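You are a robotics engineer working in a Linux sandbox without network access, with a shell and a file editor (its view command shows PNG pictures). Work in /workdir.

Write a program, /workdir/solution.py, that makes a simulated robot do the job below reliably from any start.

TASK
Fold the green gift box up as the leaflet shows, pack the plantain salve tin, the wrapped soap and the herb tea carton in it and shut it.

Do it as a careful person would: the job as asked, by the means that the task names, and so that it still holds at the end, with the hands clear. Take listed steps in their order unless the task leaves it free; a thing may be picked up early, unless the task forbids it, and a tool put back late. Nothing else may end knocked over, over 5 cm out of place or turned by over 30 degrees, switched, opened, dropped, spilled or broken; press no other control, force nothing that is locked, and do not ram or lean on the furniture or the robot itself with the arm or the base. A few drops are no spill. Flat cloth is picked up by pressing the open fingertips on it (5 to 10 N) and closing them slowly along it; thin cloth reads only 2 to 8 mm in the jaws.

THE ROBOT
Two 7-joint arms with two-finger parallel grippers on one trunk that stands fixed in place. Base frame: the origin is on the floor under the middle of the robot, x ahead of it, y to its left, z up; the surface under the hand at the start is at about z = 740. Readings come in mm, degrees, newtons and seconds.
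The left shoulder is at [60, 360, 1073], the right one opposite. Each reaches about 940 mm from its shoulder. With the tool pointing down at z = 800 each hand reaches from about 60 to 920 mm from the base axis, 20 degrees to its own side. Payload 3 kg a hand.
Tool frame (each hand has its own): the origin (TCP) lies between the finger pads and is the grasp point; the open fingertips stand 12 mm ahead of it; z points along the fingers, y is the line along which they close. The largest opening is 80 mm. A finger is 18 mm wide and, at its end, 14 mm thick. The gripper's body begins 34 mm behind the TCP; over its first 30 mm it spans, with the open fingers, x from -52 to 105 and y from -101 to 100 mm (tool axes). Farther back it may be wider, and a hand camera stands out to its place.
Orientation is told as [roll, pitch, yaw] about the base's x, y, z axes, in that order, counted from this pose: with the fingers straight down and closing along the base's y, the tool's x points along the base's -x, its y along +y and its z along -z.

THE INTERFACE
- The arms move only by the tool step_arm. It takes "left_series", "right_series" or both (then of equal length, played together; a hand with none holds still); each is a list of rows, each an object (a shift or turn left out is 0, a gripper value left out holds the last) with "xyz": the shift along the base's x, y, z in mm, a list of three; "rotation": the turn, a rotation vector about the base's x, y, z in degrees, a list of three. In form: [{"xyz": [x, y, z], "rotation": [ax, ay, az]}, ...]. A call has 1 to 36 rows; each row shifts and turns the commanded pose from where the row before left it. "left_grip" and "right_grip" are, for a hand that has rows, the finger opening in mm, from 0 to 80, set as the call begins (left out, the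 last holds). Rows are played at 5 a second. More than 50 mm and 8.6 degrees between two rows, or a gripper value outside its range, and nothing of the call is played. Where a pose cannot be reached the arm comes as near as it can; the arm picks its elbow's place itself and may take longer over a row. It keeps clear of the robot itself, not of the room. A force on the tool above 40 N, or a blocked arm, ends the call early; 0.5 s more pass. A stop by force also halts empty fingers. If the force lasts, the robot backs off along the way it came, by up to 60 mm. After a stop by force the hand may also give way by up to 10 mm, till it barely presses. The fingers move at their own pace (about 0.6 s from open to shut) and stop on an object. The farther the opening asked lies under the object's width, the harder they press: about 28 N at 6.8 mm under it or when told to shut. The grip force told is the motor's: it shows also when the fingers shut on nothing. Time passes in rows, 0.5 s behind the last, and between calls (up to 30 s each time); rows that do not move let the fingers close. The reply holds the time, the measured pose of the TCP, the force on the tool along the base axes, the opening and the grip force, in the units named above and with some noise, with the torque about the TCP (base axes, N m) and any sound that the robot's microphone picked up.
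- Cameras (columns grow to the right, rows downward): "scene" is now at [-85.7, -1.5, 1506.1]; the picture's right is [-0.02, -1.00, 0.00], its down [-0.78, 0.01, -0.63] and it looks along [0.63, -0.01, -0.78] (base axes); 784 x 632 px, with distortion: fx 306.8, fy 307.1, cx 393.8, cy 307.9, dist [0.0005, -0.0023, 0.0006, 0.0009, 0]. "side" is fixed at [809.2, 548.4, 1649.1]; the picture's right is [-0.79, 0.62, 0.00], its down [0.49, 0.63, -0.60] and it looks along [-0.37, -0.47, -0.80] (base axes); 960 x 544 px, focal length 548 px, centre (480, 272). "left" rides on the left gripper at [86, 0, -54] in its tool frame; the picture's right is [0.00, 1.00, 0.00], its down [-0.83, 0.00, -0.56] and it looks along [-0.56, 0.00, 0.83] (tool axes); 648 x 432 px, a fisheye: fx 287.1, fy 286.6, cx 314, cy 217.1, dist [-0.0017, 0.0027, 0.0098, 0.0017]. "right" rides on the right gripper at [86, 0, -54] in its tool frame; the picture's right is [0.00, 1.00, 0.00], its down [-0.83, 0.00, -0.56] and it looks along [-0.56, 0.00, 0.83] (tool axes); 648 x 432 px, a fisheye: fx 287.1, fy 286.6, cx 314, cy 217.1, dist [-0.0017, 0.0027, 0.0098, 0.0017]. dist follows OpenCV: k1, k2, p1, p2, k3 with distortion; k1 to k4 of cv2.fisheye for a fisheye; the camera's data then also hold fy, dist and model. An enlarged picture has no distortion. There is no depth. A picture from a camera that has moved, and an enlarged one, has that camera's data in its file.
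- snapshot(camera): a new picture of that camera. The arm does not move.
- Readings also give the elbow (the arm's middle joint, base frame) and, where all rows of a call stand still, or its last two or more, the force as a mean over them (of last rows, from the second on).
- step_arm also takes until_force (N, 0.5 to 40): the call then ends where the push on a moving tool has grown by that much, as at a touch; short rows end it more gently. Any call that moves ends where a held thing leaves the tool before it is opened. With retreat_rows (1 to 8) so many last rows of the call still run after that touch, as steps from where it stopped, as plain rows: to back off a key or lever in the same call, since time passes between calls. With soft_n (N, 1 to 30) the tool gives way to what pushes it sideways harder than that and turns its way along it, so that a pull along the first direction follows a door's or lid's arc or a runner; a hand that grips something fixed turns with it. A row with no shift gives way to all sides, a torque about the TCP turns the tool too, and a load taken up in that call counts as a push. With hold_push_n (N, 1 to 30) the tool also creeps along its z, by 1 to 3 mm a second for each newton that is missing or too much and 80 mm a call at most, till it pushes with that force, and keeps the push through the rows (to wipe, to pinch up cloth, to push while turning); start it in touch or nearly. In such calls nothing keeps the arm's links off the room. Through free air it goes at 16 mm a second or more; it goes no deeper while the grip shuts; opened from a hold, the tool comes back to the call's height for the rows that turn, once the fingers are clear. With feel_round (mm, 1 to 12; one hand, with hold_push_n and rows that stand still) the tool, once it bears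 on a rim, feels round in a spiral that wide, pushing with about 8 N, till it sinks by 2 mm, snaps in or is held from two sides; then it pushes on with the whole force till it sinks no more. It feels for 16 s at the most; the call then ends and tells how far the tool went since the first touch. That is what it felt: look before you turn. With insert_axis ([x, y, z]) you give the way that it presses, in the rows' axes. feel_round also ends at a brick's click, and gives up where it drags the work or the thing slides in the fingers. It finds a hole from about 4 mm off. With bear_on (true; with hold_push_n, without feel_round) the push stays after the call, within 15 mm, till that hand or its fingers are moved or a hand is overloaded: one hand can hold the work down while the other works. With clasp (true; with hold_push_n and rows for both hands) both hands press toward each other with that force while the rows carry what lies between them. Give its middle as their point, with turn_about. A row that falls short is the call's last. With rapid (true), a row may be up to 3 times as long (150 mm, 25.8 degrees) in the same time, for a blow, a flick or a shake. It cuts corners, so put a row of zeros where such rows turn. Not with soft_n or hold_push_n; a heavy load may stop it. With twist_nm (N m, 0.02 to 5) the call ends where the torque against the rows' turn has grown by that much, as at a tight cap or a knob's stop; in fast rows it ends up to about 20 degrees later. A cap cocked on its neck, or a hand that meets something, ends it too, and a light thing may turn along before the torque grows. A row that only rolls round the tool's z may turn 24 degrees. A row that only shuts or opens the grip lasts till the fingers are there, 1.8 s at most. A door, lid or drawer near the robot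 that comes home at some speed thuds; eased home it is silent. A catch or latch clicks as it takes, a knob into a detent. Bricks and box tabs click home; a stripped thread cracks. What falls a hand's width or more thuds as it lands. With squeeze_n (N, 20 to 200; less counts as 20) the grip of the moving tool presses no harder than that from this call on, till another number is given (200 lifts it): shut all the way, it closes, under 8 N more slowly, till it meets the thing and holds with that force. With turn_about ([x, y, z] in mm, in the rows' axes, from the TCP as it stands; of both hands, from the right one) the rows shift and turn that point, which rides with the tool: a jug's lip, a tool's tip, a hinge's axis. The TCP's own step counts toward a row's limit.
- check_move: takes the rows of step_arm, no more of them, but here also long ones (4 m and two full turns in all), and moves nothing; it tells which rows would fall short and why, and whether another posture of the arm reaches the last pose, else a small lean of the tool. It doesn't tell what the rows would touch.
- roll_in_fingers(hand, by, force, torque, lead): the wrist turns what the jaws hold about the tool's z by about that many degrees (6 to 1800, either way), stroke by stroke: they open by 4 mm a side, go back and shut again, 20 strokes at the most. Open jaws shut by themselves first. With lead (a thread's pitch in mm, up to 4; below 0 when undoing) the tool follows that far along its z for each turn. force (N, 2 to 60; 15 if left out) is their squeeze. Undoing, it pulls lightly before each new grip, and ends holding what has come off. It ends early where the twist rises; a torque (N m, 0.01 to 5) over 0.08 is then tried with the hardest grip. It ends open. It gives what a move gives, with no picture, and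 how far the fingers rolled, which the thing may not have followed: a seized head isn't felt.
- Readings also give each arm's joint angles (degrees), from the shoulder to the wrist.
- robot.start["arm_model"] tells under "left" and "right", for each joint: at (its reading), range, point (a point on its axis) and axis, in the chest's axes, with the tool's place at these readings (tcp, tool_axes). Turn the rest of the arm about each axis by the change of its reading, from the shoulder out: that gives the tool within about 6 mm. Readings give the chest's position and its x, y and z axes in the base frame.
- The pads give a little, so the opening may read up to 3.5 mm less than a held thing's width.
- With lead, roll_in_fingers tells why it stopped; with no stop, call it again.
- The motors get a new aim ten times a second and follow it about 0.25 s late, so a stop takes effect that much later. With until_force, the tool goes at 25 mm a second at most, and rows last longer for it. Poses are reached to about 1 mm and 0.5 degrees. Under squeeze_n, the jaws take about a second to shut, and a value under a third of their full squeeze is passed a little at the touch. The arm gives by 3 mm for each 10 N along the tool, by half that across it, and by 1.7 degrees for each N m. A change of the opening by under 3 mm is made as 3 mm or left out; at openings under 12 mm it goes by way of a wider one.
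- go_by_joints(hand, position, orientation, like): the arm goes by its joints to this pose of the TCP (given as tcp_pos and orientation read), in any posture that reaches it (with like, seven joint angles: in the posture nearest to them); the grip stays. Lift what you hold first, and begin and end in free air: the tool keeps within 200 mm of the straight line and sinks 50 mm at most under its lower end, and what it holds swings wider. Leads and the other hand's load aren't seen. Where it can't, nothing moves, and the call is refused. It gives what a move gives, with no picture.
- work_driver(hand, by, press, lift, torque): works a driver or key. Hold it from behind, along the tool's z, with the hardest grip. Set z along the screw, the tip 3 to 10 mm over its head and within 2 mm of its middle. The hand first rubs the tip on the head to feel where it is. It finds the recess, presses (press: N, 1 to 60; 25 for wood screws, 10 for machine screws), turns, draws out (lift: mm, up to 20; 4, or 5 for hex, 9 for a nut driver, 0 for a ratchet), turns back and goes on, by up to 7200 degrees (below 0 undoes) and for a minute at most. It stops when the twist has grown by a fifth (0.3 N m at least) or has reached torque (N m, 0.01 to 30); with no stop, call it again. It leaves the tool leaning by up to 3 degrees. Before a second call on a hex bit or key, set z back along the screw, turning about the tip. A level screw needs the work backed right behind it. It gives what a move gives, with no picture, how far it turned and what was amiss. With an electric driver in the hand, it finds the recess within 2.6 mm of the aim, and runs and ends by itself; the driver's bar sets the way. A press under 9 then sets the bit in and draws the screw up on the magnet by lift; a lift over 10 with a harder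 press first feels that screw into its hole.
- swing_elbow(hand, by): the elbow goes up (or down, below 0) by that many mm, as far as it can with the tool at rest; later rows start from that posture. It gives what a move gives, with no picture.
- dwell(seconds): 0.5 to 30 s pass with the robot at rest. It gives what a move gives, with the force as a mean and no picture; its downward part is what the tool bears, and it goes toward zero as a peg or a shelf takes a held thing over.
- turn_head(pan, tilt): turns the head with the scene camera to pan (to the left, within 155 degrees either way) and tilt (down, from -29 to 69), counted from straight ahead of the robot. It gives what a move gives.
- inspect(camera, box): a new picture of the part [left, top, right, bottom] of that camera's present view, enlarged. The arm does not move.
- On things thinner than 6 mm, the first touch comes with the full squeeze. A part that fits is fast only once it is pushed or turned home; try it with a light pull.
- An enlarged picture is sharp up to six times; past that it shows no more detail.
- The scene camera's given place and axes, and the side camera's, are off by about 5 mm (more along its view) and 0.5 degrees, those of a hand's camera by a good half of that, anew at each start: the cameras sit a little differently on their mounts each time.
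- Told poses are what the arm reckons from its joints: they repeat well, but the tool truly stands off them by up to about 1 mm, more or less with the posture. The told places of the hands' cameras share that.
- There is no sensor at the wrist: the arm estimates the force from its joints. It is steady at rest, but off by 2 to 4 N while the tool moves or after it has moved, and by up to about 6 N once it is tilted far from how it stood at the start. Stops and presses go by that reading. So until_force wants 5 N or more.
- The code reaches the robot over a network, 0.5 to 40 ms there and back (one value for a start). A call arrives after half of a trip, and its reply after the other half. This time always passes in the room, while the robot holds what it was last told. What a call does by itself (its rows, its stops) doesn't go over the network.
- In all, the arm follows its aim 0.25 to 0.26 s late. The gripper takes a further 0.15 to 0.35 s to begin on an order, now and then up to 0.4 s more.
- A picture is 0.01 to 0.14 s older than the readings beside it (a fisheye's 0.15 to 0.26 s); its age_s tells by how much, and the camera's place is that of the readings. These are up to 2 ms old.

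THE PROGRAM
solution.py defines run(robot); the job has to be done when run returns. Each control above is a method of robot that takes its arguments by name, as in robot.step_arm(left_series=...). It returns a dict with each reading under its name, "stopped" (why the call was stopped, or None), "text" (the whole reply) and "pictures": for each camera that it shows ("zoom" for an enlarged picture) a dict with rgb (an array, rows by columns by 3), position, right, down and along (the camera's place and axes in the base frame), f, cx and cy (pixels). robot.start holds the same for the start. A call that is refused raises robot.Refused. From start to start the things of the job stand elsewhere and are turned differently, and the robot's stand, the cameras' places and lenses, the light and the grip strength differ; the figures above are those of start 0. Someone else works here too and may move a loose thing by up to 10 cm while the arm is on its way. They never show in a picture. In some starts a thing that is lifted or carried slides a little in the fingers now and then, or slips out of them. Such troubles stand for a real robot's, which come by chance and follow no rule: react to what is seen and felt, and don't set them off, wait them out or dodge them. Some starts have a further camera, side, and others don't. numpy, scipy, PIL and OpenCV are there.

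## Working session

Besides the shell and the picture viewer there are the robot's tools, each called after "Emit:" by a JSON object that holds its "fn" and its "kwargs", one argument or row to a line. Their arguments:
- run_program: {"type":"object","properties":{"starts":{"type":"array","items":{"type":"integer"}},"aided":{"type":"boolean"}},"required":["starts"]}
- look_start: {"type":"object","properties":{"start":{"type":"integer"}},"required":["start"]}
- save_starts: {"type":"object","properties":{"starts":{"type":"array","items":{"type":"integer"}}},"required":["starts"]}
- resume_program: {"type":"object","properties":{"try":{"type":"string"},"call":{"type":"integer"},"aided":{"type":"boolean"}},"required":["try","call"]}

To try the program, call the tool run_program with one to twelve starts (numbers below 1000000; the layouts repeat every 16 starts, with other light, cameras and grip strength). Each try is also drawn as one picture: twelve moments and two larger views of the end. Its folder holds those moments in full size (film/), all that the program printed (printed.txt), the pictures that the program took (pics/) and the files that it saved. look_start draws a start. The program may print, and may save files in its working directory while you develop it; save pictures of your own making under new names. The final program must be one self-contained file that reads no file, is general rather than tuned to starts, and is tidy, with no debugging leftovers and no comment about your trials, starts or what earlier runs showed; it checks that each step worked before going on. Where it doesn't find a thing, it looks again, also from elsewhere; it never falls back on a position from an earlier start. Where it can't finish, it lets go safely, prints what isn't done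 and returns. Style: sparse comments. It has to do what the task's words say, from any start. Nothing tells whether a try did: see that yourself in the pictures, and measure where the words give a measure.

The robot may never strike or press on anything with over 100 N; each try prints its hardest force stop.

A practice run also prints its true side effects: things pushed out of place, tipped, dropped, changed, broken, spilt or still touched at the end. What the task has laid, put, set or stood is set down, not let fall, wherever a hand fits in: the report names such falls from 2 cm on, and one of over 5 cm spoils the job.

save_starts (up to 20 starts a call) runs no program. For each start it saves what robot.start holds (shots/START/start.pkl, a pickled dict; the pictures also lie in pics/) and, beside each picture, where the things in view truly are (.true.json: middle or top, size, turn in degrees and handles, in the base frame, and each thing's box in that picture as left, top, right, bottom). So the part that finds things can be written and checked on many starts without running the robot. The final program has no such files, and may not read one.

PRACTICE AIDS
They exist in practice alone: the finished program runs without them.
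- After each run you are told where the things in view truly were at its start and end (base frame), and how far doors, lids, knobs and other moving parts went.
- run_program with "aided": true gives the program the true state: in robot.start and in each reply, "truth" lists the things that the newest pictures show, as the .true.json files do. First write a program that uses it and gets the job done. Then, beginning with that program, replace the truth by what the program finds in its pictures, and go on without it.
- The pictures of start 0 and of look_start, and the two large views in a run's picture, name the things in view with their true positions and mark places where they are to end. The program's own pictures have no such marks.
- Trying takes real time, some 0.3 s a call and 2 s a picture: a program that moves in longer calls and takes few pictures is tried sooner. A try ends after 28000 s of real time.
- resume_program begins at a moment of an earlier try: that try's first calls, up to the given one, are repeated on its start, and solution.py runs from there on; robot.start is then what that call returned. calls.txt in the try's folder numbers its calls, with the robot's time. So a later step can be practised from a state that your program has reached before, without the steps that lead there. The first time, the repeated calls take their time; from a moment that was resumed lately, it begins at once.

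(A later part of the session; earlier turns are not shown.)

View /workdir/v/a.png

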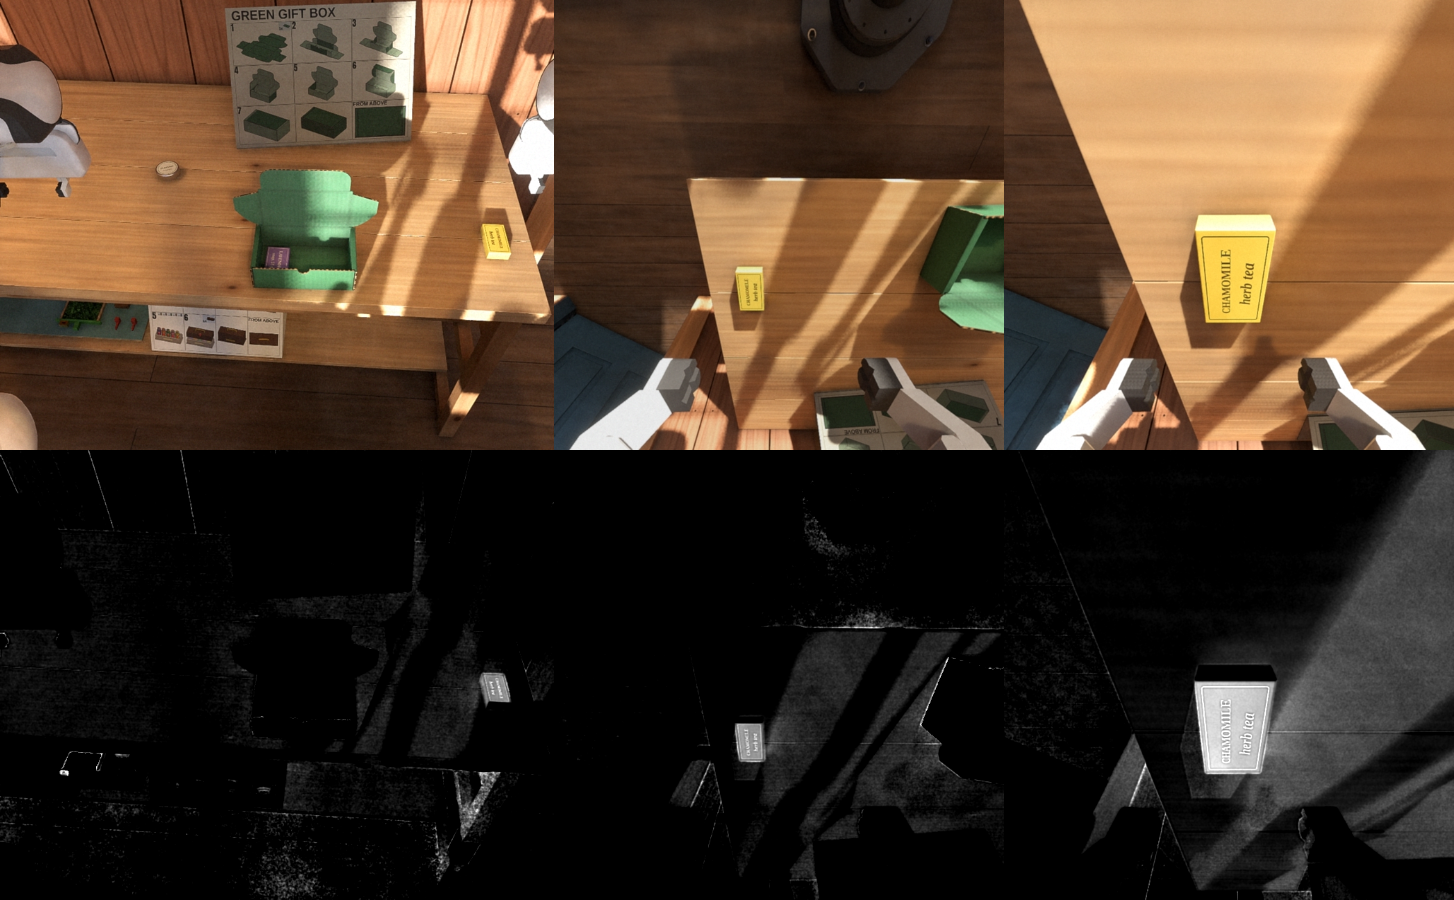

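```bash
cd /workdir && ls && wc -l src/* && cat src/c_sight.py
```

```text
__pycache__
c.sh
chk.py
dev.sh
dry.py
e.sh
ed.py
exp.py
full.py
geo.py
keep
kin.py
l.sh
lib.py
mk.sh
mont.py
ortho.py
pics
runs
shots
solution.py
src
st.py
start0
state.py
sts.py
summ.py
t1.py
t2.py
t3.py
t4.py
t5.py
t6.py
t7.py
t8.py
v
vlib.py
w.sh
z.sh
  138 src/a_model.py
  161 src/b_arms.py
  279 src/c_sight.py
  130 src/d_bench.py
  320 src/e_fold.py
  147 src/f_pack.py
  103 src/g_job.py
  117 src/y_dev.py
   13 src/z_run.py
 1408 total


GOODS = {'soap': (70, 44, 18), 'carton': (76, 42, 19), 'tin': (53, 53, 18)}
TINTS = {'soap': vec(-0.03, 0.67), 'carton': vec(-0.03, -0.7), 'tin': vec(-0.19, 0.22)}  # log R/G, log B/G, less the wood's
TINTS_IN_BOX = {'soap': vec(-0.12, 0.62), 'carton': vec(-0.13, -0.8), 'tin': vec(-0.27, 0.14), 'card': vec(-0.62, 0.03)}
WOOD = vec(0.34, -0.4)
GREEN = 0.07


class View:
    """An undistorted picture and its camera."""

    def __init__(self, picture, error):
        self.f, self.centre = picture['f'], vec(picture['cx'], picture['cy']) - 0.5
        self.told = vec(picture['position']), np.array([picture[axis] for axis in ('right', 'down', 'along')], float)
        self.correct(error)
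        logs = np.log(cv2.GaussianBlur(np.float32(picture['rgb']), (0, 0), 0.7) + 4)
        self.light, self.tint = np.logaddexp(logs[..., 0], 3), logs[..., ::2] - logs[..., 1:2]
        wood = (self.tint[..., 0] > 0.2) & (abs(self.tint[..., 1] + 0.47) < 0.22) & (picture['rgb'][..., 0] < 245)
        if wood.sum() > 500:  # the table top, the lightest wood in sight, tells the colour cast
            wood &= self.light >= np.percentile(self.light[wood], 60)
            self.tint -= np.median(self.tint[wood], axis=0) - WOOD
        self.green = -self.tint.max(axis=2) - GREEN

    def correct(self, error):
        """error: the camera's shift and turn on its mount."""
        eye, axes = self.told
        self.eye, self.axes = eye + error[:3] @ axes, Rotation.from_rotvec(error[3:], degrees=True).as_matrix() @ axes

    def project(self, points):
        rays = (points - self.eye) @ self.axes.T
        return self.centre + self.f * rays[..., :2] / np.maximum(rays[..., 2:], 1)

    def pixel_size(self, points):
        return (points - self.eye) @ self.axes[2] / self.f


def sample(image, pixels):
    return cv2.remap(image, np.float32(np.clip(pixels, -9, 9999)), None, cv2.INTER_LINEAR, borderValue=(np.nan,) * 4)


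def grid(xs, ys, z):
    return np.stack(np.broadcast_arrays(xs[None], ys[:, None], z), axis=-1).astype(float)


def fill(image, polygon, value=1):
    cv2.fillPoly(image, [np.int32(np.round(np.asarray(polygon) * 16))], value, shift=4)
    return image


class Outline:
    """Points along the edges of all panels, and which of them a camera can see."""

    def __init__(self):
        self.map = np.full((1200, 1200), -1, np.int16)
        rows = []
        for k, (*_, corners) in enumerate(PANELS.values()):
            corners = np.array(corners, float)
            fill(self.map, 2 * corners + 600, k)
            turning = np.sign(cv2.contourArea(np.float32(corners), True))
            for a, b in zip(corners, np.roll(corners, -1, axis=0)):
                n = int(np.linalg.norm(b - a) / 4)
                rows += [(k, *(a + (b - a) * (i + 0.5) / n), *unit(b - a) * turning) for i in range(n)]
        rows = np.array(rows)
        self.panel, self.flat = rows[:, 0].astype(int), rows[:, 1:3]
        self.along = np.c_[rows[:, 3:], np.zeros(len(rows))]
        self.outward = np.cross(self.along, (0, 0, 1))
        self.cut = self.panel_at(self.flat + 1.2 * self.outward[:, :2]) < 0

    def panel_at(self, flat):
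        column, row = np.int32(np.clip(2 * flat + 600.5, 0, 1199)).T
        return self.map[row, column].T

    def hits(self, turns, shifts, eye, points):
        """How far in front of each point its line of sight meets each panel; NaN where it misses."""
        start, ends = (eye - shifts)[:, None] @ turns, (points - shifts[:, None]) @ turns
        part = (CARD / 2 - start[..., 2]) / (ends - start + 1e-9)[..., 2]
        inside = self.panel_at((start + part[..., None] * (ends - start))[..., :2]) == np.arange(len(turns))[:, None]
        return np.where(inside, (1 - part) * np.linalg.norm(points - eye, axis=1), np.nan)

    def seen(self, box, view):
        """Where a green face should end in the picture: panels, points of the flat blank, and the way out in pixels."""
        turns, shifts = box.placed()
        flat = np.c_[self.flat, box.faces(view.eye)[self.panel]]
        points = box.carry(self.panel, flat)
        along, outward = (np.einsum('nij,nj->ni', turns[self.panel], v) for v in (self.along, self.outward))
        sight = unit(points - view.eye)
        aside = unit(np.cross(sight, along))
        breadth = (aside * outward).sum(axis=1)
        aside *= np.sign(breadth)[:, None]
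        hidden = (self.hits(turns, shifts, view.eye, points - aside) > 3).any(axis=0)
        beside = self.hits(turns, shifts, view.eye, points + 3.5 * aside)
        cut_shows = self.cut & ((outward * sight).sum(axis=1) < -0.4) & ~(beside > 3).any(axis=0)
        shown = ~hidden & (abs(breadth) > 0.08) & (np.isnan(beside).all(axis=0) | cut_shows)
        pixels = view.project(points)
        normals = unit(view.project(points + along) - pixels) @ ((0, 1), (-1, 0))
        normals *= np.sign((normals * (view.project(points + aside) - pixels)).sum(axis=1))[:, None]
        shown &= (pixels > 3).all(axis=1) & (pixels < vec(view.green.shape[::-1]) - 4).all(axis=1)
        return self.panel[shown], flat[shown], normals[shown]


OUTLINE = Outline()


class Edges:
    """Pairs the edges that a box should show with the nearest ones in a picture."""

    def __init__(self, box, view, reach):
        panel, flat, normals = OUTLINE.seen(box, view)
        if len(panel) < 20:
            raise Trouble('the box is out of sight')
        points = box.carry(panel, flat)
        size, pixels = view.pixel_size(points), view.project(points)
        steps = np.arange(-reach - 1, reach + 0.1, 0.5)
        green = sample(view.green, pixels[:, None] + (steps / size[:, None])[..., None] * normals[:, None])
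        before, after = green[:, 2:-1], green[:, 3:]
        ends = (green[:, :-3] > 0) & (before > 0) & (after <= 0)
        offsets = np.where(ends, steps[2:-1] + 0.5 * before / np.where(ends, before - after, 1), np.inf)
        offset = offsets[np.arange(len(panel)), abs(offsets).argmin(axis=1)]
        found = np.isfinite(offset)
        self.view, self.share, self.score = view, found.mean(), found.sum() - (~found).sum()
        self.panel, self.flat, self.normals, self.size = panel[found], flat[found], normals[found], size[found]
        self.pixels = pixels[found] + (offset[found] / self.size + 0.5)[:, None] * self.normals

    def gaps(self, box):
        return ((self.view.project(box.carry(self.panel, self.flat)) - self.pixels) * self.normals).sum(axis=1) * self.size


def silhouette(box, view, shrink):
    image = np.zeros((view.green.shape[0] // shrink, view.green.shape[1] // shrink), np.uint8)
    for (*_, corners), turn, shift, z in zip(PANELS.values(), *box.placed(), box.faces(view.eye)):
        fill(image, (view.project(np.array(corners) @ turn.T[:2] + z * turn[:, 2] + shift) + 0.5) / shrink - 0.5)
    return image


def green_mask(view, shrink):
    rows, columns = (n // shrink for n in view.green.shape)
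    return np.float32((view.green[:rows * shrink, :columns * shrink] > 0).reshape(rows, shrink, columns, shrink).mean(axis=(1, 3)))


def fit_silhouette(view, guess, loose):
    """Moves the box, then also its loose folds, one value at a time until it covers the green best."""
    worth = 0.4 - green_mask(view, 3)
    start = values = guess.values(loose)

    def cost(v):
        return (worth * silhouette(guess.with_values(v, loose), view, 3)).sum() + abs(v - start)[3:].sum()
    best = cost(values)
    for step in (8, 8, 4, 4, 2, 2, 1):
        for axis in np.eye(len(values)):
            for change in (step * axis, -step * axis):
                while (trial := cost(values + change)) < best:
                    best, values = trial, values + change
    return guess.with_values(values, loose)


def fit_edges(view, box, loose, reaches=(12, 8, 5, 3)):
    start = box.values(loose)
    for reach in reaches:
        edges = Edges(box, view, reach)
        fit = least_squares(lambda v: np.r_[edges.gaps(box.with_values(v, loose)), 0.1 * (v - start)], box.values(loose),
                            loss='soft_l1', f_scale=reach / 6, max_nfev=12)
        box = box.with_values(fit.x, loose)
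    return box


def fit_box(view, guesses, loose):
    """Of the fits from these guesses, the one whose edges show best: a panel before another one shows only by its cut edge."""
    fits = [fit_edges(view, fit_silhouette(view, guess, loose), loose) for guess in guesses]
    return max(fits, key=lambda box: Edges(box, view, 2).score)


def search_box(view, box):
    """Finds a box of this shape anywhere in the picture."""
    worth, found = green_mask(view, 4) - 0.5, []
    rows, columns = worth.shape
    padded = np.pad(worth, ((rows // 2,) * 2, (columns // 2,) * 2), constant_values=-0.5)
    for yaw in range(0, 360, 6):
        trial = Box(box.x, box.y, yaw, box.folds)
        for _ in range(2):
            _, score, _, corner = cv2.minMaxLoc(cv2.matchTemplate(padded, np.float32(silhouette(trial, view, 4)), cv2.TM_CCORR))
            middle = trial.world(MIDDLE)
            pixel = view.project(middle) + 4 * (vec(corner) - (columns // 2, rows // 2))
            ray = vec((pixel - view.centre) / view.f, 1) @ view.axes
            dx, dy, _ = view.eye + ray * (TABLE_Z - view.eye[2]) / ray[2] - middle
            trial = Box(trial.x + dx, trial.y + dy, yaw, box.folds)
        found.append((score, trial))
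    return max(found, key=lambda result: result[0])[1]


def fit_cameras(shots, blank):
    """Finds how each camera sits on its mount from (camera, view) pairs that all show the flat blank."""
    cameras = sorted({camera for camera, _ in shots})
    spread = np.concatenate([vec(5, 5, 8, 0.5, 0.5, 0.5) * (1 if camera == 'scene' else 0.55) for camera in cameras])
    edges = [Edges(fit_box(view, [blank], []), view, 5) for _, view in shots]

    def misfit(v):
        errors = dict(zip(cameras, v[3:].reshape(-1, 6)))
        for camera, view in shots:
            view.correct(errors[camera])
        gaps = np.concatenate([e.gaps(Box(*v[:3])) for e in edges])
        return np.r_[gaps / (1 + gaps ** 2) ** 0.25, 3 * v[3:] / spread]
    values = np.r_[blank.values([]), 0 * spread]
    for _ in range(2):
        values = least_squares(misfit, values, max_nfev=15).x
        misfit(values)
        edges = [Edges(Box(*values[:3]), view, 2.5) for _, view in shots]
    if min(e.share for e in edges) < 0.6:
        raise Trouble('the cameras disagree about the blank')
    return Box(*values[:3]), dict(zip(cameras, values[3:].reshape(-1, 6)))


def line_strength(view, frame, lengths, depths):
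    """For lines on the table along the frame's X, over how much of their length the colour changes sharply."""
    pixels = view.project(frame.world(grid(lengths, depths, 0)))
    colour = np.where(sample(view.green, pixels)[..., None] > 0, np.nan, sample(np.dstack([view.light, 1.5 * view.tint]), pixels))
    kernel = np.float32(np.repeat((0.4, -1.33, 0, 1.33, -0.4), (3, 3, 1, 3, 3)))[:, None]
    steps = np.tanh(np.linalg.norm(cv2.filter2D(colour, -1, kernel), axis=2)) ** 2
    return np.nansum(steps, axis=1) / (np.isfinite(steps).sum(axis=1) + 20)


def find_front_edge(views):
    """A frame on the table's front edge, straight ahead of the robot, with Y into the table."""
    lengths, depths = np.arange(-350, 300, 5.0), np.arange(280, 640, 1.5)  # nearer than that, the robot's own trunk shows
    scores = {yaw: np.prod([line_strength(view, Box(0, 0, yaw), lengths, depths) for view in views], axis=0) ** (1 / len(views))
              for yaw in np.arange(-108, -72, 0.5)}
    yaw = max(scores, key=lambda yaw: scores[yaw].max())
    if scores[yaw].max() < 0.33:
        raise Trouble("the table's edge is not to be seen")
    return Box(depths[scores[yaw].argmax()] / -sin(yaw), 0, yaw)


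def find_right_end(view, edge):
    depths = np.arange(-750, -200, 1.5)
    scores = line_strength(view, Box(edge.x, edge.y, edge.yaw + 90), np.arange(10, 280, 2.0), depths)
    return -depths[scores.argmax()] if scores.max() > 0.25 else 750


def likeness(view, name, boxed):
    tint, own = view.tint - WOOD, TINTS[name]
    if boxed:
        nearest = np.argmin([np.linalg.norm(tint - other, axis=2) for other in TINTS_IN_BOX.values()], axis=0)
        return np.float32(nearest == list(TINTS_IN_BOX).index(name))
    other = (view.green > 0) | {'tin': tint @ (1, 1) > 0.35, 'soap': tint @ (1, 1) < 0.2, 'carton': False}[name]
    return np.float32(np.where(other, 0, np.clip(tint @ own / (own @ own), 0, 1)))


def find_good(view, name, box, frame, xs, ys):
    """The best match on this grid of the frame, which is the box's for a thing in it: its score (1 at best), place and yaw."""
    (length, width, height), boxed = GOODS[name], frame is box
    like = likeness(view, name, boxed)
    if boxed:
        opening = fill(np.zeros(like.shape, np.uint8), view.project(box.world([(x, y, 58) for x, y in mirrored([(84, -48), (84, 50)])])))
        like[opening == 0] = np.nan
    else:
        like[silhouette(box, view, 1) > 0] = 0
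    if name == 'tin':
        shape = np.array([(25 * cos(a), 25 * sin(a), 0) for a in range(0, 360, 12)])
    else:
        shape = np.array([(a * width / 2, b * length / 2, 0) for a in (-1, 1) for b in (-1, 1)])
    lean = 0 if boxed or name == 'tin' else height / 2
    z = CARD * boxed + height - lean

    def match(xs, ys, yaws):
        step, spots = xs[1] - xs[0], grid(xs, ys, z)
        image = np.nan_to_num(sample(like, view.project(frame.world(spots))), nan=0.5)
        sight = spots.mean(axis=(0, 1)) - frame.local(view.eye)
        half, results = int(70 / step), []
        for yaw in yaws[:1] if name == 'tin' else yaws:
            corners = np.vstack([shape @ rot('z', yaw).T + t * lean * sight / sight[2] for t in (-1, 1)])[:, :2]
            inside = fill(np.zeros((2 * half + 1,) * 2, np.uint8), cv2.convexHull(np.float32(corners))[:, 0] / step + half)
            around = (cv2.distanceTransform(1 - inside, cv2.DIST_L2, 5) < 9 / step) & (inside == 0)
            _, score, _, (i, j) = cv2.minMaxLoc(cv2.filter2D(image, -1, inside / inside.sum() - around / around.sum()))
            results.append((score, xs[i], ys[j], yaw))
        return max(results)
    _, x, y, yaw = match(xs, ys, np.arange(0, 180, 15))
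    near = np.arange(-70, 70, 0.7)
    score, x, y, yaw = match(x + near, y + near, np.arange(yaw - 30, yaw + 30, 1.5))
    return score, frame.world((x, y, 0)), frame.yaw + yaw
```

```bash
cd /workdir && cat src/f_pack.py src/g_job.py src/z_run.py
```

```text
CARRYING = stance(front=10)  # leaning, so that the wrist clears the upright lid
ENDS = {'soap': -1, 'carton': 1, 'tin': 0}


class Packing(Bench):
    """Finds, moves and packs the goods."""

    def overviews(self):
        yield self.from_head(self.edge, (-560, min(self.right_end, 600)), (-20, 500))
        for s in HAND:
            for depth in (60, 220):
                self.arms.go({s: [(self.edge.world((self.middle + 330 * s, depth, 240)), self.edge.axes @ stance())] * 3}, grip={s: 80})
                view = self.from_hand(s)
                self.rest(s)
                yield view

    def locate(self, name):
        for view in self.overviews():
            score, spot, yaw = find_good(view, name, self.box, self.edge, np.arange(-650, self.right_end, 3.0), np.arange(0, 520, 3.0))
            self.found(view, name, score, spot, yaw)
            if score > 0.45:
                return spot, yaw
        raise Trouble(f'the {name} is not to be seen')

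    def close_up(self, s, name, spot):
        near = np.arange(-130, 130, 2.0)
        view = self.from_hand(s)
        score, spot, yaw = find_good(view, name, self.box, Box(*spot[:2], self.edge.yaw), near, near)
        self.found(view, name, score, spot, yaw)
        if score < 0.45:
            raise Trouble(f'the {name} is not where it was')
        return spot, yaw

    def pick(self, name):
        """Lifts a thing with the hand on its side, and tells which that is."""
        spot, yaw = self.locate(name)
        s, width = 1 if self.edge.local(spot)[0] > self.middle else -1, GOODS[name][1]

        def over(z):
            turn = self.edge.axes @ rot('z', 0 if name == 'tin' else wrap(yaw - self.edge.yaw - 20 * s, 180) + 20 * s)
            return spot + turn @ (0, 0 if name == 'tin' else -4, z), turn @ CARRYING
        self.arms.go({s: [over(200)]}, grip={s: min(80, width + 28)}, squeeze_n=200)
        for _ in range(3):
            self.arms.go({s: [over(70)] * 3})
            before, (spot, yaw) = spot, self.close_up(s, name, spot)
            if np.linalg.norm(spot - before) < 15:
                break
        self.arms.go({s: [over(60), over(28)]})
        self.arms.go({s: [over(9)]}, 5, until_force=10)
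        self.arms.set_grip(s, 0, 7, squeeze_n=20)
        self.check_held(s, name)
        self.arms.go({s: [over(33)]}, 12, carrying=True)
        return s

    def check_held(self, s, name):
        self.note('held ' + name, s)
        if abs(self.arms.opening(s) - GOODS[name][1]) > 7:
            raise Trouble(f'the {name} is not in the fingers')

    def aside(self, spot, margin):
        """Whether a thing at this spot of the table is clear of the blank's way and of the folding hands."""
        x, y = spot[0] - self.middle, spot[1]
        way = np.linspace(self.edge.local(self.box.world(MIDDLE)), vec(self.middle, JUT, 0) + MIDDLE, 10)
        return (np.linalg.norm((way - spot)[:, :2], axis=1).min() > 275 + margin and abs(x) > 310 + margin
                and 115 + margin < y < (185 if x > 0 else 350) - margin)

    def in_the_way(self):
        spots = {name: self.edge.local(self.locate(name)[0]) for name in GOODS}
        return [name for name in GOODS if not self.aside(spots[name], 0)], spots

    def set_aside(self, name, spots):
        side = np.sign(spots[name][0] - self.middle)
        free = [p for p in grid(self.middle + side * np.arange(325, 560, 10), np.arange(130, 340, 10), 0).reshape(-1, 3)
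                if p[0] < self.right_end - 40 and self.aside(p, 12)
                and all(np.linalg.norm(p - spots[other]) > 110 for other in GOODS if other != name)]
        if not free:
            raise Trouble(f'there is no room to set the {name} aside')
        goal, axes = self.edge.world(min(free, key=lambda p: np.linalg.norm(p - spots[name]))), self.edge.axes @ CARRYING
        s = self.pick(name)
        self.arms.go({s: [(goal + (0, 0, 33), axes), (goal + (0, 0, 16), axes)]}, 25, carrying=True)
        self.arms.move({s: [(goal + (0, 0, 9.5), axes)]}, 4, until_force=8)
        self.arms.set_grip(s, GOODS[name][1] + 20, squeeze_n=200)
        self.rest(s)

    def pack(self, name):
        """The two blocks go to the ends of the box and are pushed out to make room for the tin between them."""
        side = ENDS[name]
        x, width, axes = 37 * side, GOODS[name][1], rot('y', -15 * side) @ CARRYING  # tipped, the palm clears the side wall
        s = self.pick(name)
        way = [(250 * s, max(-5, self.here(s)[1]), 33), (250 * s, -5, 33), (190 * s, -5, 36), (135 * s, -5, 82)]
        self.arms.go({s: [self.at(p, CARRYING) for p in way] + [self.at(p, axes) for p in ((x, -5, 82), (x, -3, 35))]}, 30, carrying=True)
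        self.arms.move({s: [self.at((x, -3, 19 if side else 24), axes)]}, 5, until_force=10)
        self.arms.set_grip(s, width + 7, squeeze_n=200)
        if side:
            self.arms.go({s: [self.at((x, -3, 33), axes)]}, 10)
            self.arms.go({s: [self.at((33 * side, -3, 33), axes)] * 3}, grip={s: 54})
            self.arms.go({s: [self.at((33 * side, -3, 22), axes)]}, 6)
            self.arms.set_grip(s, 32)
            self.arms.go({s: [self.at((47 * side, -3, 22), axes), self.at((41 * side, -3, 23), axes)]}, 4)
        self.arms.go({s: [self.at((x, -3, 50), axes), self.at((x, -5, 90), CARRYING), self.at((250 * s, -30, 120), CARRYING)]})

    def in_box(self, name):
        """Where in the box a thing lies and how far its corners reach along X and Y from there, if it is in it."""
        view = self.from_head(self.box, (-170, 170), (-70, 70), (0, 60))
        score, spot, yaw = find_good(view, name, self.box, self.box, np.arange(-110, 110, 2.0), np.arange(-80, 80, 2.0))
        self.found(view, name, score, spot, yaw, True)
        length, width, _ = GOODS[name]
        turn = rot('z', 0 if name == 'tin' else yaw - self.box.yaw)
        return (self.box.local(spot), abs(turn) @ (width / 2, length / 2, 0)) if score > 0.35 else None

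    def packed(self, name):
        """Whether a thing lies in the box, clear of the lid's flaps and of the others' places."""
        found = self.in_box(name)
        if not found:
            return False
        (x, y, _), (across, along, _) = found
        return abs(x) + across < 80 and y - along > -45 and (name == 'tin' or x * ENDS[name] - across > 26)

    def nudge(self, s, spot, goal, axes):
        """Draws a thing along under the shut fingertips."""
        self.arms.go({s: [self.at(p, axes) for p in ((250 * s, -30, 120), spot + (0, 0, 85), spot + (0, 0, 50))]}, grip={s: 0})
        self.arms.move({s: [self.at(spot + (0, 0, 13), axes)]}, 2, until_force=5)
        height = self.box.local(self.arms.pose(s)[0])[2] - 1.5
        self.arms.go({s: [self.at(p + (0, 0, height), axes) for p in (spot, goal)]}, 4)
        self.arms.go({s: [self.at(p, axes) for p in (goal + (0, 0, 85), (250 * s, -30, 120))]})

    def draw_in(self, name):
        """Draws a block up against the tin if it lies in the way of the lid's wing."""
        found, side, half = self.in_box(name), ENDS[name], GOODS[name][1] / 2
        if found and side * found[0][0] + half > 73:
            self.nudge(side, found[0], vec((69.5 - half) * side, found[0][1], 0), stance(front=7))
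            self.rest(side)
            self.look()

    def stow(self, name):
        """Takes the next step toward a thing's place, from wherever it has got to."""
        found = self.in_box(name)
        if found:
            spot = found[0]
            return self.nudge(ENDS[name] or 1, spot, spot + np.clip((53 * ENDS[name], 0, 0) - spot, -25, 25), stance(front=7))
        spot = self.box.local(self.locate(name)[0])
        s = 1 if spot[0] > 0 else -1
        if abs(spot[0]) < 225:
            return self.nudge(s, spot, vec(320 * s, max(spot[1], 10), 0), from_side(s, 30))
        return self.pack(name)


class Job(Folding, Packing):
    """Takes the steps in the leaflet's order, checks each and repeats it if need be."""

    def attempt(self, step, *args):
        try:
            step(*args)
        except (Trouble, self.robot.Refused) as trouble:
            print(f'{step.__name__}: {trouble}')
            self.let_go()
            return False
        self.rest()
        return True

    def stroke(self, wanted, step, *args):
        """Makes a stroke that should leave creases at the wanted angles, and looks at what it did."""
        self.loose += [name for name in wanted if name not in self.loose]
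        if self.box.folds['back'] > 75:
            self.attempt(self.straighten) or self.look()
        self.attempt(step, *args)
        self.look(wanted, {name: (a + self.box.folds[name]) / 2 for name, a in wanted.items()})

    def crease(self, wanted, slack, step, *args):
        for _ in range(4):
            self.stroke(wanted, step, *args)
            if all(self.box.folds[name] > a - slack for name, a in wanted.items()):
                return
        raise Trouble(f'{step.__name__} does not leave the card folded')

    def blank_in_place(self):
        x, y, _ = self.edge.local(self.box.world((0, 0, 0)))
        return abs(x - self.middle) < 15 and abs(y - JUT) < 4 and abs(wrap(self.box.yaw - self.edge.yaw)) < 2.5

    def lay_out(self):
        for _ in range(16):
            self.look()
            names, spots = self.in_the_way()
            if names:
                self.attempt(self.set_aside, names[0], spots)
            elif self.blank_in_place():
                return
            else:
                self.attempt(self.slide_blank)
        raise Trouble('the blank does not get to the edge of the table')

    def front_wall(self):
        if self.box.folds['front'] < 35:
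            self.lay_out()
        self.fold_front()

    def fold(self):
        if not any(self.attempt(self.survey) for _ in range(3)):
            raise Trouble('the workplace cannot be made out')
        self.loose = [('front ear', s) for s in HAND]
        self.crease({'front': 86}, 6, self.front_wall)
        self.loose += ['lid', *(('back ear', s) for s in HAND)]
        self.crease({'back': 89}, 6, self.fold_back)
        for s in (1, -1):
            self.crease({('front ear', s): 81, ('back ear', s): 81}, 12, self.fold_ears, s)
        for s in (1, -1):
            self.side(s)
        self.settle('front', 'back')

    def side(self, s):
        outer, inner = ('outer', s), ('inner', s)
        self.crease({outer: 49}, 12, self.raise_side, s)
        self.arms.clicks = 0
        for _ in range(3):
            if self.box.folds[inner] == 0:
                self.stroke({outer: 90}, self.roll_side, s)
        if self.arms.clicks < 2 or self.box.folds[outer] < 84:
            raise Trouble(f'the tabs of the {HAND[s]} wall do not click home')
        self.settle(outer, ('front ear', s), ('back ear', s))

    def settle(self, *names):
        self.box = self.box.but(dict.fromkeys(names, 90))
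        self.loose = [name for name in self.loose if name not in names]

    def fill(self):
        for name in GOODS:
            for _ in range(5):
                self.attempt(self.stow, name)
                self.look()
                if self.packed(name):
                    break
            if not self.in_box(name):
                raise Trouble(f'the {name} does not get into the box')
        for name in ('carton', 'soap') * 2:
            self.attempt(self.draw_in, name)

    def shut(self):
        self.crease({('wing', 1): 93}, 8, self.fold_wing, 1)
        self.crease({'tuck': 50}, 14, self.start_tuck)
        self.crease({('wing', -1): 93}, 8, self.fold_wing, -1)
        for _ in range(3):
            self.attempt(self.shut_lid)
            self.look_at_lid()
            if self.box.folds['lid'] > 86:
                return
            if self.box.folds['lid'] > 25:
                break
        raise Trouble('the lid does not stay shut')


def run(robot):
    job = Job(robot)
    steps = [(job.fold, 'fold the box up'), (job.fill, 'pack the goods'), (job.shut, 'shut the lid')]
    for done, (step, _) in enumerate(steps):
        try:
            step()
        except (Trouble, robot.Refused) as trouble:
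            print(f'Stopped: {trouble}. Not done:', ', '.join(name for _, name in steps[done:]))
            job.let_go()
            return
    print('The box is folded, packed and shut.')
```

```bash
cd /workdir && cat src/a_model.py src/b_arms.py src/d_bench.py
```

```text
"""Folds a roll-end gift box from its flat blank, packs three things in it and shuts it.

Box axes: X along the front wall, Y toward the lid, Z up, origin on the table under the middle of the floor.
Lengths are in mm, angles in degrees.
"""
from functools import cached_property

import cv2
import numpy as np
from scipy.optimize import least_squares
from scipy.spatial.transform import Rotation

TABLE_Z = 740.0
CARD = 3.0
AXES = {'x': (1, 0, 0), 'y': (0, 1, 0), 'z': (0, 0, 1)}
HAND = {-1: 'left', 1: 'right'}


def vec(*v):
    return np.hstack(v).astype(float)


def unit(v):
    return v / np.linalg.norm(v, axis=-1, keepdims=True)


def sin(a):
    return np.sin(np.radians(a))


def cos(a):
    return np.cos(np.radians(a))


def wrap(a, period=360):
    return (a + period / 2) % period - period / 2


def rot(axis, a):
    x, y, z = AXES[axis] if isinstance(axis, str) else axis
    k = np.array([[0, -z, y], [z, 0, -x], [-y, x, 0]], float)
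    return np.eye(3) + sin(a) * k + (1 - cos(a)) * k @ k


def mirrored(half):
    return half + [(-x, y) for x, y in half[::-1]]


def make_panels():
    """name: (parent, point on the crease, axis of the fold, outline in the flat blank)"""
    notch = [(10.5 * cos(a), -108.6 + 10.5 * sin(a)) for a in (75, 45, 20, 0)]
    corner = [(55.5 + 22 * cos(a), 239 + 22 * sin(a)) for a in (0, 22.5, 45, 67.5, 90)]
    ear = [(90, 55.5), (133.5, 55.5), (138, 59.6), (138, 90.9), (113.2, 105.5), (90, 107)]
    inner = [(157.1, 49.4), (211, 46.4), (211, 37), (214, 35), (214, 19), (211, 17)]
    wing = [(82, 112), (92, 114), (102, 119), (112, 128), (122, 141), (130, 154.5), (130, 187), (82, 204)]
    panels = {
        'floor': (None, (0, 0), (0, 0), mirrored([(90, -52.4), (93.2, -52.4), (93.2, 52.4), (90, 52.4)])),
        'front': ('floor', (0, -52.4), (-1, 0), mirrored(notch + [(90, -108.6), (90, -52.4)])),
        'back': ('floor', (0, 52.4), (1, 0), mirrored([(90, 52.4), (90, 109.5), (82, 109.5)])),
        'lid': ('back', (0, 109.5), (1, 0), mirrored([(82, 109.5), (82, 211)])),
        'tuck': ('lid', (0, 211), (1, 0), mirrored([(77.5, 211)] + corner)),
    }
    for s in HAND:
        def side(points, t=1):
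            return [(s * x, t * y) for x, y in points]
        panels['front ear', s] = ('front', (90 * s, 0), (0, -s), side(ear, -1))
        panels['back ear', s] = ('back', (90 * s, 0), (0, -s), side(ear))
        panels['wing', s] = ('lid', (82 * s, 0), (0, -s), side(wing))
        panels['outer', s] = ('floor', (93.2 * s, 0), (0, -s),
                              side([(93.2, -53.5), (150.2, -53.5), (150.2, 53.5), (93.2, 53.5)]))
        panels['top', s] = (('outer', s), (150.2 * s, 0), (0, -s),
                            side([(150.2, -49.7), (157.1, -49.4), (157.1, 49.4), (150.2, 49.7)]))
        panels['inner', s] = (('top', s), (157.1 * s, 0), (0, -s), side(inner) + side(inner[::-1], -1))
    return panels


PANELS = make_panels()
MIDDLE = vec(0, 40, 0)  # of the flat blank


class Box:
    """Where the box stands and how far each crease is folded."""

    def __init__(self, x, y, yaw, folds=None):
        self.x, self.y, self.yaw = x, y, yaw
        self.folds = dict(folds or dict.fromkeys(PANELS, 0.0))

    def but(self, folds):
        return Box(self.x, self.y, self.yaw, {**self.folds, **folds})

    def values(self, names):
        return vec(self.x, self.y, self.yaw, *(self.folds[name] for name in names))

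    def with_values(self, values, names):
        return Box(*values[:3], {**self.folds, **dict(zip(names, values[3:]))})

    @property
    def axes(self):
        return rot('z', self.yaw)

    def world(self, p):
        return np.asarray(p, float) @ self.axes.T + (self.x, self.y, TABLE_Z)

    def local(self, p):
        return (np.asarray(p, float) - (self.x, self.y, TABLE_Z)) @ self.axes

    @cached_property
    def frames(self):
        """For each panel, the turn and shift from the flat blank to box axes."""
        out = {None: (np.eye(3), np.zeros(3))}
        for name, (parent, point, axis, _) in PANELS.items():
            turn, shift = out[parent]
            fold, hinge = rot((*axis, 0), self.folds[name]), vec(*point, CARD / 2)
            out[name] = turn @ fold, shift + turn @ (hinge - fold @ hinge)
        return out

    def on(self, name, x, y, z=0.0):
        """A point of the flat blank, carried along by its panel, in box axes; z = 0 is the outer face."""
        turn, shift = self.frames[name]
        return turn @ vec(x, y, z) + shift

    def normal(self, name):
        """Points from a panel's outer face to its inner one."""
        return self.frames[name][0][:, 2]

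    def placed(self):
        """The turns and shifts of all panels from the flat blank to the base frame."""
        turns, shifts = zip(*(self.frames[name] for name in PANELS))
        return self.axes @ np.array(turns), self.world(shifts)

    def carry(self, panels, flat):
        turns, shifts = self.placed()
        return np.einsum('nij,nj->ni', turns[panels], flat) + shifts[panels]

    def faces(self, eye):
        """For each panel, the z of the face that is turned to the eye."""
        turns, shifts = self.placed()
        return CARD * (((eye - shifts) * turns[:, :, 2]).sum(axis=1) > 0)

TIP = 12.0  # from the TCP to the fingertips
DOWN = np.diag([-1.0, 1.0, -1.0])


class Trouble(Exception):
    """A step did not work out."""


def stance(spin=0, right=0, front=0):
    """A hand's axes in box axes. Unspun it closes along X with its camera in front; it leans right and to the front."""
    return rot('x', front) @ rot('y', right) @ rot('z', 90 + spin) @ DOWN


def from_side(s, lean):
    """Reaching in from side s, closing along Y, camera on top."""
    return stance(-90 * s, lean * s)


def camera_out(s, lean=0):
    """Upright on side s, closing along Y, camera away from the box."""
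    return stance(90 * s, lean * s)


class Arms:
    """Moves the fingertips through poses, each a point and a matrix of tool axes in the base frame."""

    def __init__(self, robot):
        self.robot, self.reply = robot, robot.start
        self.aim = {s: self.pose(s) for s in HAND}
        self.bearing, self.clicks = {}, 0

    def pose(self, s):
        axes = Rotation.from_euler('xyz', self.reply[HAND[s] + '_orientation'], degrees=True).as_matrix() @ DOWN
        return vec(self.reply[HAND[s] + '_tcp_pos']) + TIP * axes[:, 2], axes

    def force(self, s):
        return vec(self.reply[HAND[s] + '_ft_force'])

    def opening(self, s):
        return self.reply[HAND[s] + '_grip_width']

    def grips(self, s):
        return self.opening(s) > 1.5 and self.reply[HAND[s] + '_finger_force'] > 8

    def take(self, reply):
        self.reply = reply
        self.clicks += sum(line.count('click') for line in reply['text'].splitlines() if 'heard' in line)

    def wait(self, seconds):
        self.take(self.robot.dwell(seconds=seconds))

    @staticmethod
    def split(s, axes):
        """Lean (a rotation vector) and spin, the spin within the range of that hand's wrist."""
        lean = Rotation.align_vectors([axes[:, 2]], [(0, 0, -1)])[0]
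        flat = lean.as_matrix().T @ axes @ DOWN
        return vec(*lean.as_rotvec(degrees=True), wrap(np.degrees(np.arctan2(flat[1, 0], flat[0, 0])) - 50 * s) + 50 * s)

    @staticmethod
    def uncramped(s, point, axes):
        """Moves an upright pose in free air ahead if it is nearer to the shoulder than the elbow can bend."""
        if point[2] < TABLE_Z + 125 or axes[2, 2] > -cos(20):
            return point, axes
        return vec(max(point[0], np.interp(-s * point[1], (100, 250), (330, 420))), point[1:]), axes

    def between(self, s, a, b, n):
        u, v = self.split(s, a[1]), self.split(s, b[1])
        for t in np.arange(1, n + 1) / n:
            w = u + t * (v - u)
            yield a[0] + t * (b[0] - a[0]), Rotation.from_rotvec(w[:3], degrees=True).as_matrix() @ rot('z', w[3]) @ DOWN

    def plan(self, ways, step):
        """Cuts the ways into rows, equally many for both hands."""
        tracks = {s: [self.aim[s]] for s in ways}
        for i in range(max(map(len, ways.values()))):
            legs = {s: (tracks[s][-1], self.uncramped(s, *way[min(i, len(way) - 1)])) for s, way in ways.items()}
            n = max(max(np.linalg.norm(b[0] - a[0]) / step, np.linalg.norm(self.split(s, b[1]) - self.split(s, a[1])) / 6.5)
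                    for s, (a, b) in legs.items())
            for s, (a, b) in legs.items():
                tracks[s] += self.between(s, a, b, max(1, int(np.ceil(n - 1e-6))))
        return tracks

    def play(self, tracks, grip, options):
        """Plays one call's worth of rows. Returns why it stopped, if it did."""
        call = {HAND[s] + '_grip': float(width) for s, width in grip.items()}
        for s, track in tracks.items():
            call[HAND[s] + '_series'] = [{'xyz': (q - p - TIP * (b - a)[:, 2]).tolist(),
                                          'rotation': Rotation.from_matrix(b @ a.T).as_rotvec(degrees=True).tolist()}
                                         for (p, a), (q, b) in zip(track, track[1:])]
        self.take(self.robot.step_arm(**call, **options))
        stopped, text = self.reply['stopped'], self.reply['text']
        short = [s for s in tracks if HAND[s] + ' hand out of reach' in text]
        for s, track in tracks.items():
            self.aim[s] = self.pose(s) if stopped or s in short else track[-1]
        if any(np.linalg.norm(self.aim[s][0] - tracks[s][-1][0]) > 10 for s in short):
            return stopped or 'out of reach'
        return stopped

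    def move(self, ways, step=40, grip=None, carrying=False, **options):
        """ways: for each hand a list of poses, passed in step with the other's. Returns why it stopped, if it did.

        Fingers that bear on the card can chatter and trip the force stop; it then goes on more slowly.
        """
        tracks, grip, jolts = self.plan(ways, step), grip or {}, 0
        self.bearing = {s: force for s, force in self.bearing.items() if s not in ways}
        while min(map(len, tracks.values())) > 1:
            part = {s: track[:37] for s, track in tracks.items()}
            stopped = self.play(part, grip, options)
            if not stopped:
                tracks = {s: track[36:] for s, track in tracks.items()}
                continue
            if 'passed its limit' in stopped and jolts < 3:
                jolts, step = jolts + 1, min(step, 8)
            elif carrying or 'left the tool' not in stopped:
                return stopped
            self.bear_again()
            reached = np.argmin(sum(np.linalg.norm([p - self.aim[s][0] for p, _ in part[s][:-1]], axis=1) for s in ways))
            tracks = self.plan({s: track[reached + 1:] for s, track in tracks.items()}, step)
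        return None

    def bear_again(self):
        """A stop makes a holding hand give way."""
        for s, force in list(self.bearing.items()):
            aim = self.aim[s]
            self.wait(0.5)
            self.bear(s, force)
            self.aim[s] = aim

    def go(self, ways, step=40, grip=None, **options):
        stopped = self.move(ways, step, grip, **options)
        if stopped:
            raise Trouble(f'a move was cut short: {stopped}')

    def swing(self, s, pose, like):
        """Goes by the joints, into the posture nearest to like (given for the right arm)."""
        point, axes = pose
        self.reply = self.robot.go_by_joints(
            hand=HAND[s], position=(point - TIP * axes[:, 2]).tolist(), like=(vec(like) * (s, 1, s, 1, s, 1, s)).tolist(),
            orientation=Rotation.from_matrix(axes @ DOWN).as_euler('xyz', degrees=True).tolist())
        self.aim[s] = self.pose(s) if self.reply['stopped'] else pose

    def set_grip(self, s, width, rows=5, **options):
        self.go({s: [self.aim[s]] * rows}, grip={s: width}, **options)

    def shifted(self, s, *shift):
        return self.aim[s][0] + vec(*shift), self.aim[s][1]

    def bear(self, s, force):
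        """Leaves the hand pressing down with this force."""
        for _ in range(8):
            missing = force - self.force(s)[2]
            if missing > 2.5:
                self.go({s: [self.shifted(s, 0, 0, -missing / 3)]}, 2.5)
        self.bearing[s] = force

    def lift_off(self, s, height):
        sunk = self.pose(s)[0][2] - self.aim[s][0][2]
        self.go({s: [self.shifted(s, 0, 0, dz) for dz in (*np.linspace(1, sunk + 3, 5), sunk + height, sunk + height)]})
        if np.linalg.norm(self.pose(s)[0] - self.aim[s][0]) > 3:
            self.aim[s] = self.pose(s)

UPRIGHT = (0, -15, 0, 142, 0, 52, 0)
LEANING_IN = (25, 20, 35, 140, -115, 65, -15)
JUT = 72  # from the table's edge to the middle of the box's floor while it is folded


def touching(point, normal, axes, opening=0.0):
    """Where the fingertips have to be so that they touch a face at this point when they push along the normal."""
    corners = np.array([(x, y * (opening / 2 + 14.5), z) for x, z in ((-9, -3), (-6, 0), (6, 0), (9, -3))
                        for y in (-1, 1)]) @ axes.T
    return point - normal * (corners @ normal).max()


def sweep(a, b, step=5):
    return np.linspace(a, b, int(abs(b - a) / step) + 2)


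class Bench:
    """What is known of the table and the box, and the moves and looks that every step needs."""

    def __init__(self, robot):
        self.robot, self.arms = robot, Arms(robot)
        self.errors = dict.fromkeys(('scene', 'left', 'right'), np.zeros(6))
        self.head = self.box = self.edge = self.right_end = self.middle = None
        self.loose = []  # creases that have been bent and that nothing holds yet

    def at(self, point, axes):
        return self.box.world(point), self.box.axes @ axes

    def here(self, s):
        return self.box.local(self.arms.aim[s][0])

    def offset(self, s, *shift):
        return self.arms.shifted(s, self.box.axes @ vec(*shift))

    def press(self, s, x, y, axes, opening, force=22, via=None):
        rest = touching(vec(x, y, CARD), vec(0, 0, -1), axes, opening)
        self.arms.go({s: [self.at(p, axes) for p in (*(via or [rest + (0, 0, 80)]), rest + (0, 0, 11))]}, grip={s: opening})
        self.arms.go({s: [self.at(rest - (0, 0, 1), axes)]}, 3)
        self.arms.bear(s, force)

    def stand_by(self, s, axes, other=None):
        """Brings a hand to its side of the box, and the other one too if its axes are given."""
        poses = {s: axes} if other is None else {s: axes, -s: other}
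        self.arms.go({t: [self.at((250 * t, -40, 150), poses[t])] for t in poses})

    def rest(self, *sides):
        """Takes the hands out of the head camera's way."""
        homes = {s: (vec(480, -400 * s, 980), DOWN) for s in sides or HAND}
        self.arms.move({s: [self.arms.shifted(s, 0, 0, max(0, 880 - self.arms.aim[s][0][2])), home] for s, home in homes.items()}, 45)
        for s, home in homes.items():
            self.arms.swing(s, home, UPRIGHT)

    def let_go(self):
        """Sets down what is held and draws both hands back, the one that holds the box down last."""
        for s in sorted(HAND, key=lambda s: (self.arms.grips(s), self.arms.force(s)[2])):
            point, axes = self.arms.aim[s]
            if self.arms.grips(s):
                self.arms.move({s: [(vec(point[:2], TABLE_Z + 9), axes)]}, 5, until_force=6)
            if axes[2, 2] < -cos(40):
                self.arms.move({s: [self.arms.aim[s]] * 5}, grip={s: min(80, self.arms.opening(s) + 25)})
            self.arms.move({s: [self.arms.shifted(s, -back * axes[:, 2]) for back in (4, 8, 12, 16, 80)]}, 20)
        self.rest()

    def zoom(self, camera, box):
        return View(self.robot.inspect(camera=camera, box=[int(v) for v in box])['pictures']['zoom'], self.errors[camera])

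    def turn_head(self, pan):
        self.robot.turn_head(pan=pan, tilt=50)
        self.head = View(self.robot.snapshot(camera='scene')['pictures']['scene'], self.errors['scene'])

    def from_head(self, frame, xs, ys, zs=(0,)):
        pixels = self.head.project(frame.world([(x, y, z) for x in xs for y in ys for z in zs]))
        pixels = np.clip(pixels, 0, self.head.green.shape[::-1])
        return self.zoom('scene', (*pixels.min(axis=0), *pixels.max(axis=0)))

    def from_hand(self, s):
        return self.zoom(HAND[s], (110, 10, 520, 310))

    def search(self, box):
        for pan in (0, 30, -30):
            self.turn_head(pan)
            ahead = Box(600 * cos(pan), 600 * sin(pan), pan - 90, box.folds)
            view = self.from_head(ahead, (-480, 480), (-330, 400))
            box = fit_silhouette(view, search_box(view, ahead), [])
            if green_mask(view, 3)[silhouette(box, view, 3) > 0].mean() > 0.6:
                return box
        raise Trouble('the green box is not to be seen')

    def look(self, *guesses):
        """Measures where the box stands and how far the loose creases are folded; guesses are folds that it may have."""
        for _ in range(2):
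            flat = all(self.box.but(folds).folds['back'] < 20 for folds in (*guesses, {}))
            upright = self.box.folds['back'] > 65
            view = self.from_head(self.box, (-240, 240), (-130, 110 if upright else 290), (0, 60 if flat else 215))
            box = fit_box(view, [self.box.but(folds) for folds in (*guesses, {})], self.loose)
            self.seen(view, box, self.loose, guesses)
            if Edges(box, view, 2.5).share > 0.6:
                self.box = box
                return
            self.box = self.search(self.box.but(guesses[0] if guesses else {})).but(self.box.folds)
        raise Trouble('the box is in a shape that cannot be made out')

    def look_at_lid(self):
        """For the head camera a lid that is ajar lies within the outline of the box, so a hand looks from the side."""
        self.look({'lid': 90, 'tuck': 90})
        self.arms.go({-1: [self.at((-220, 0, 95), from_side(-1, 80))] * 3}, grip={-1: 80})
        view = self.from_hand(-1)
        self.rest(-1)
        worth = 0.4 - green_mask(view, 2)
        shapes = [self.box.but({'lid': lid, 'tuck': max(55, lid), ('wing', -1): 90, ('wing', 1): 90}) for lid in range(90, -10, -2)]
        self.box = min(shapes, key=lambda box: (worth * silhouette(box, view, 2)).sum())
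        self.seen(view, self.box, ['lid', 'tuck'], ())

    def survey(self):
        """Finds the blank and the table's edges, and on the blank how the cameras sit."""
        self.rest()
        self.box = self.search(Box(0, 0, 0))
        shots = [('scene', self.from_head(self.box, (-240, 240), (-130, 290)))]
        x, y, _ = self.box.world(MIDDLE)
        above = Box(min(x, 620), np.clip(y, -100, 100), -90)
        for depth, spin in ((-50, 0), (0, 90)):
            self.arms.go({s: [(above.world((135 * s, depth, 210)), above.axes @ stance(spin * s))] * 3 for s in HAND},
                         grip=dict.fromkeys(HAND, 80))
            shots += [(HAND[s], self.from_hand(s)) for s in HAND]
        self.box, self.errors = fit_cameras(shots, self.box)
        self.edge = find_front_edge([view for _, view in shots[-2:]])
        self.right_end = find_right_end(self.from_head(self.edge, (150, 750), (0, 350)), self.edge)
        self.middle = np.clip(self.right_end - 385, -80, 0)
        self.note(f'edge {self.edge.x:.1f} {self.edge.yaw} end {self.right_end} {self.errors}')
```

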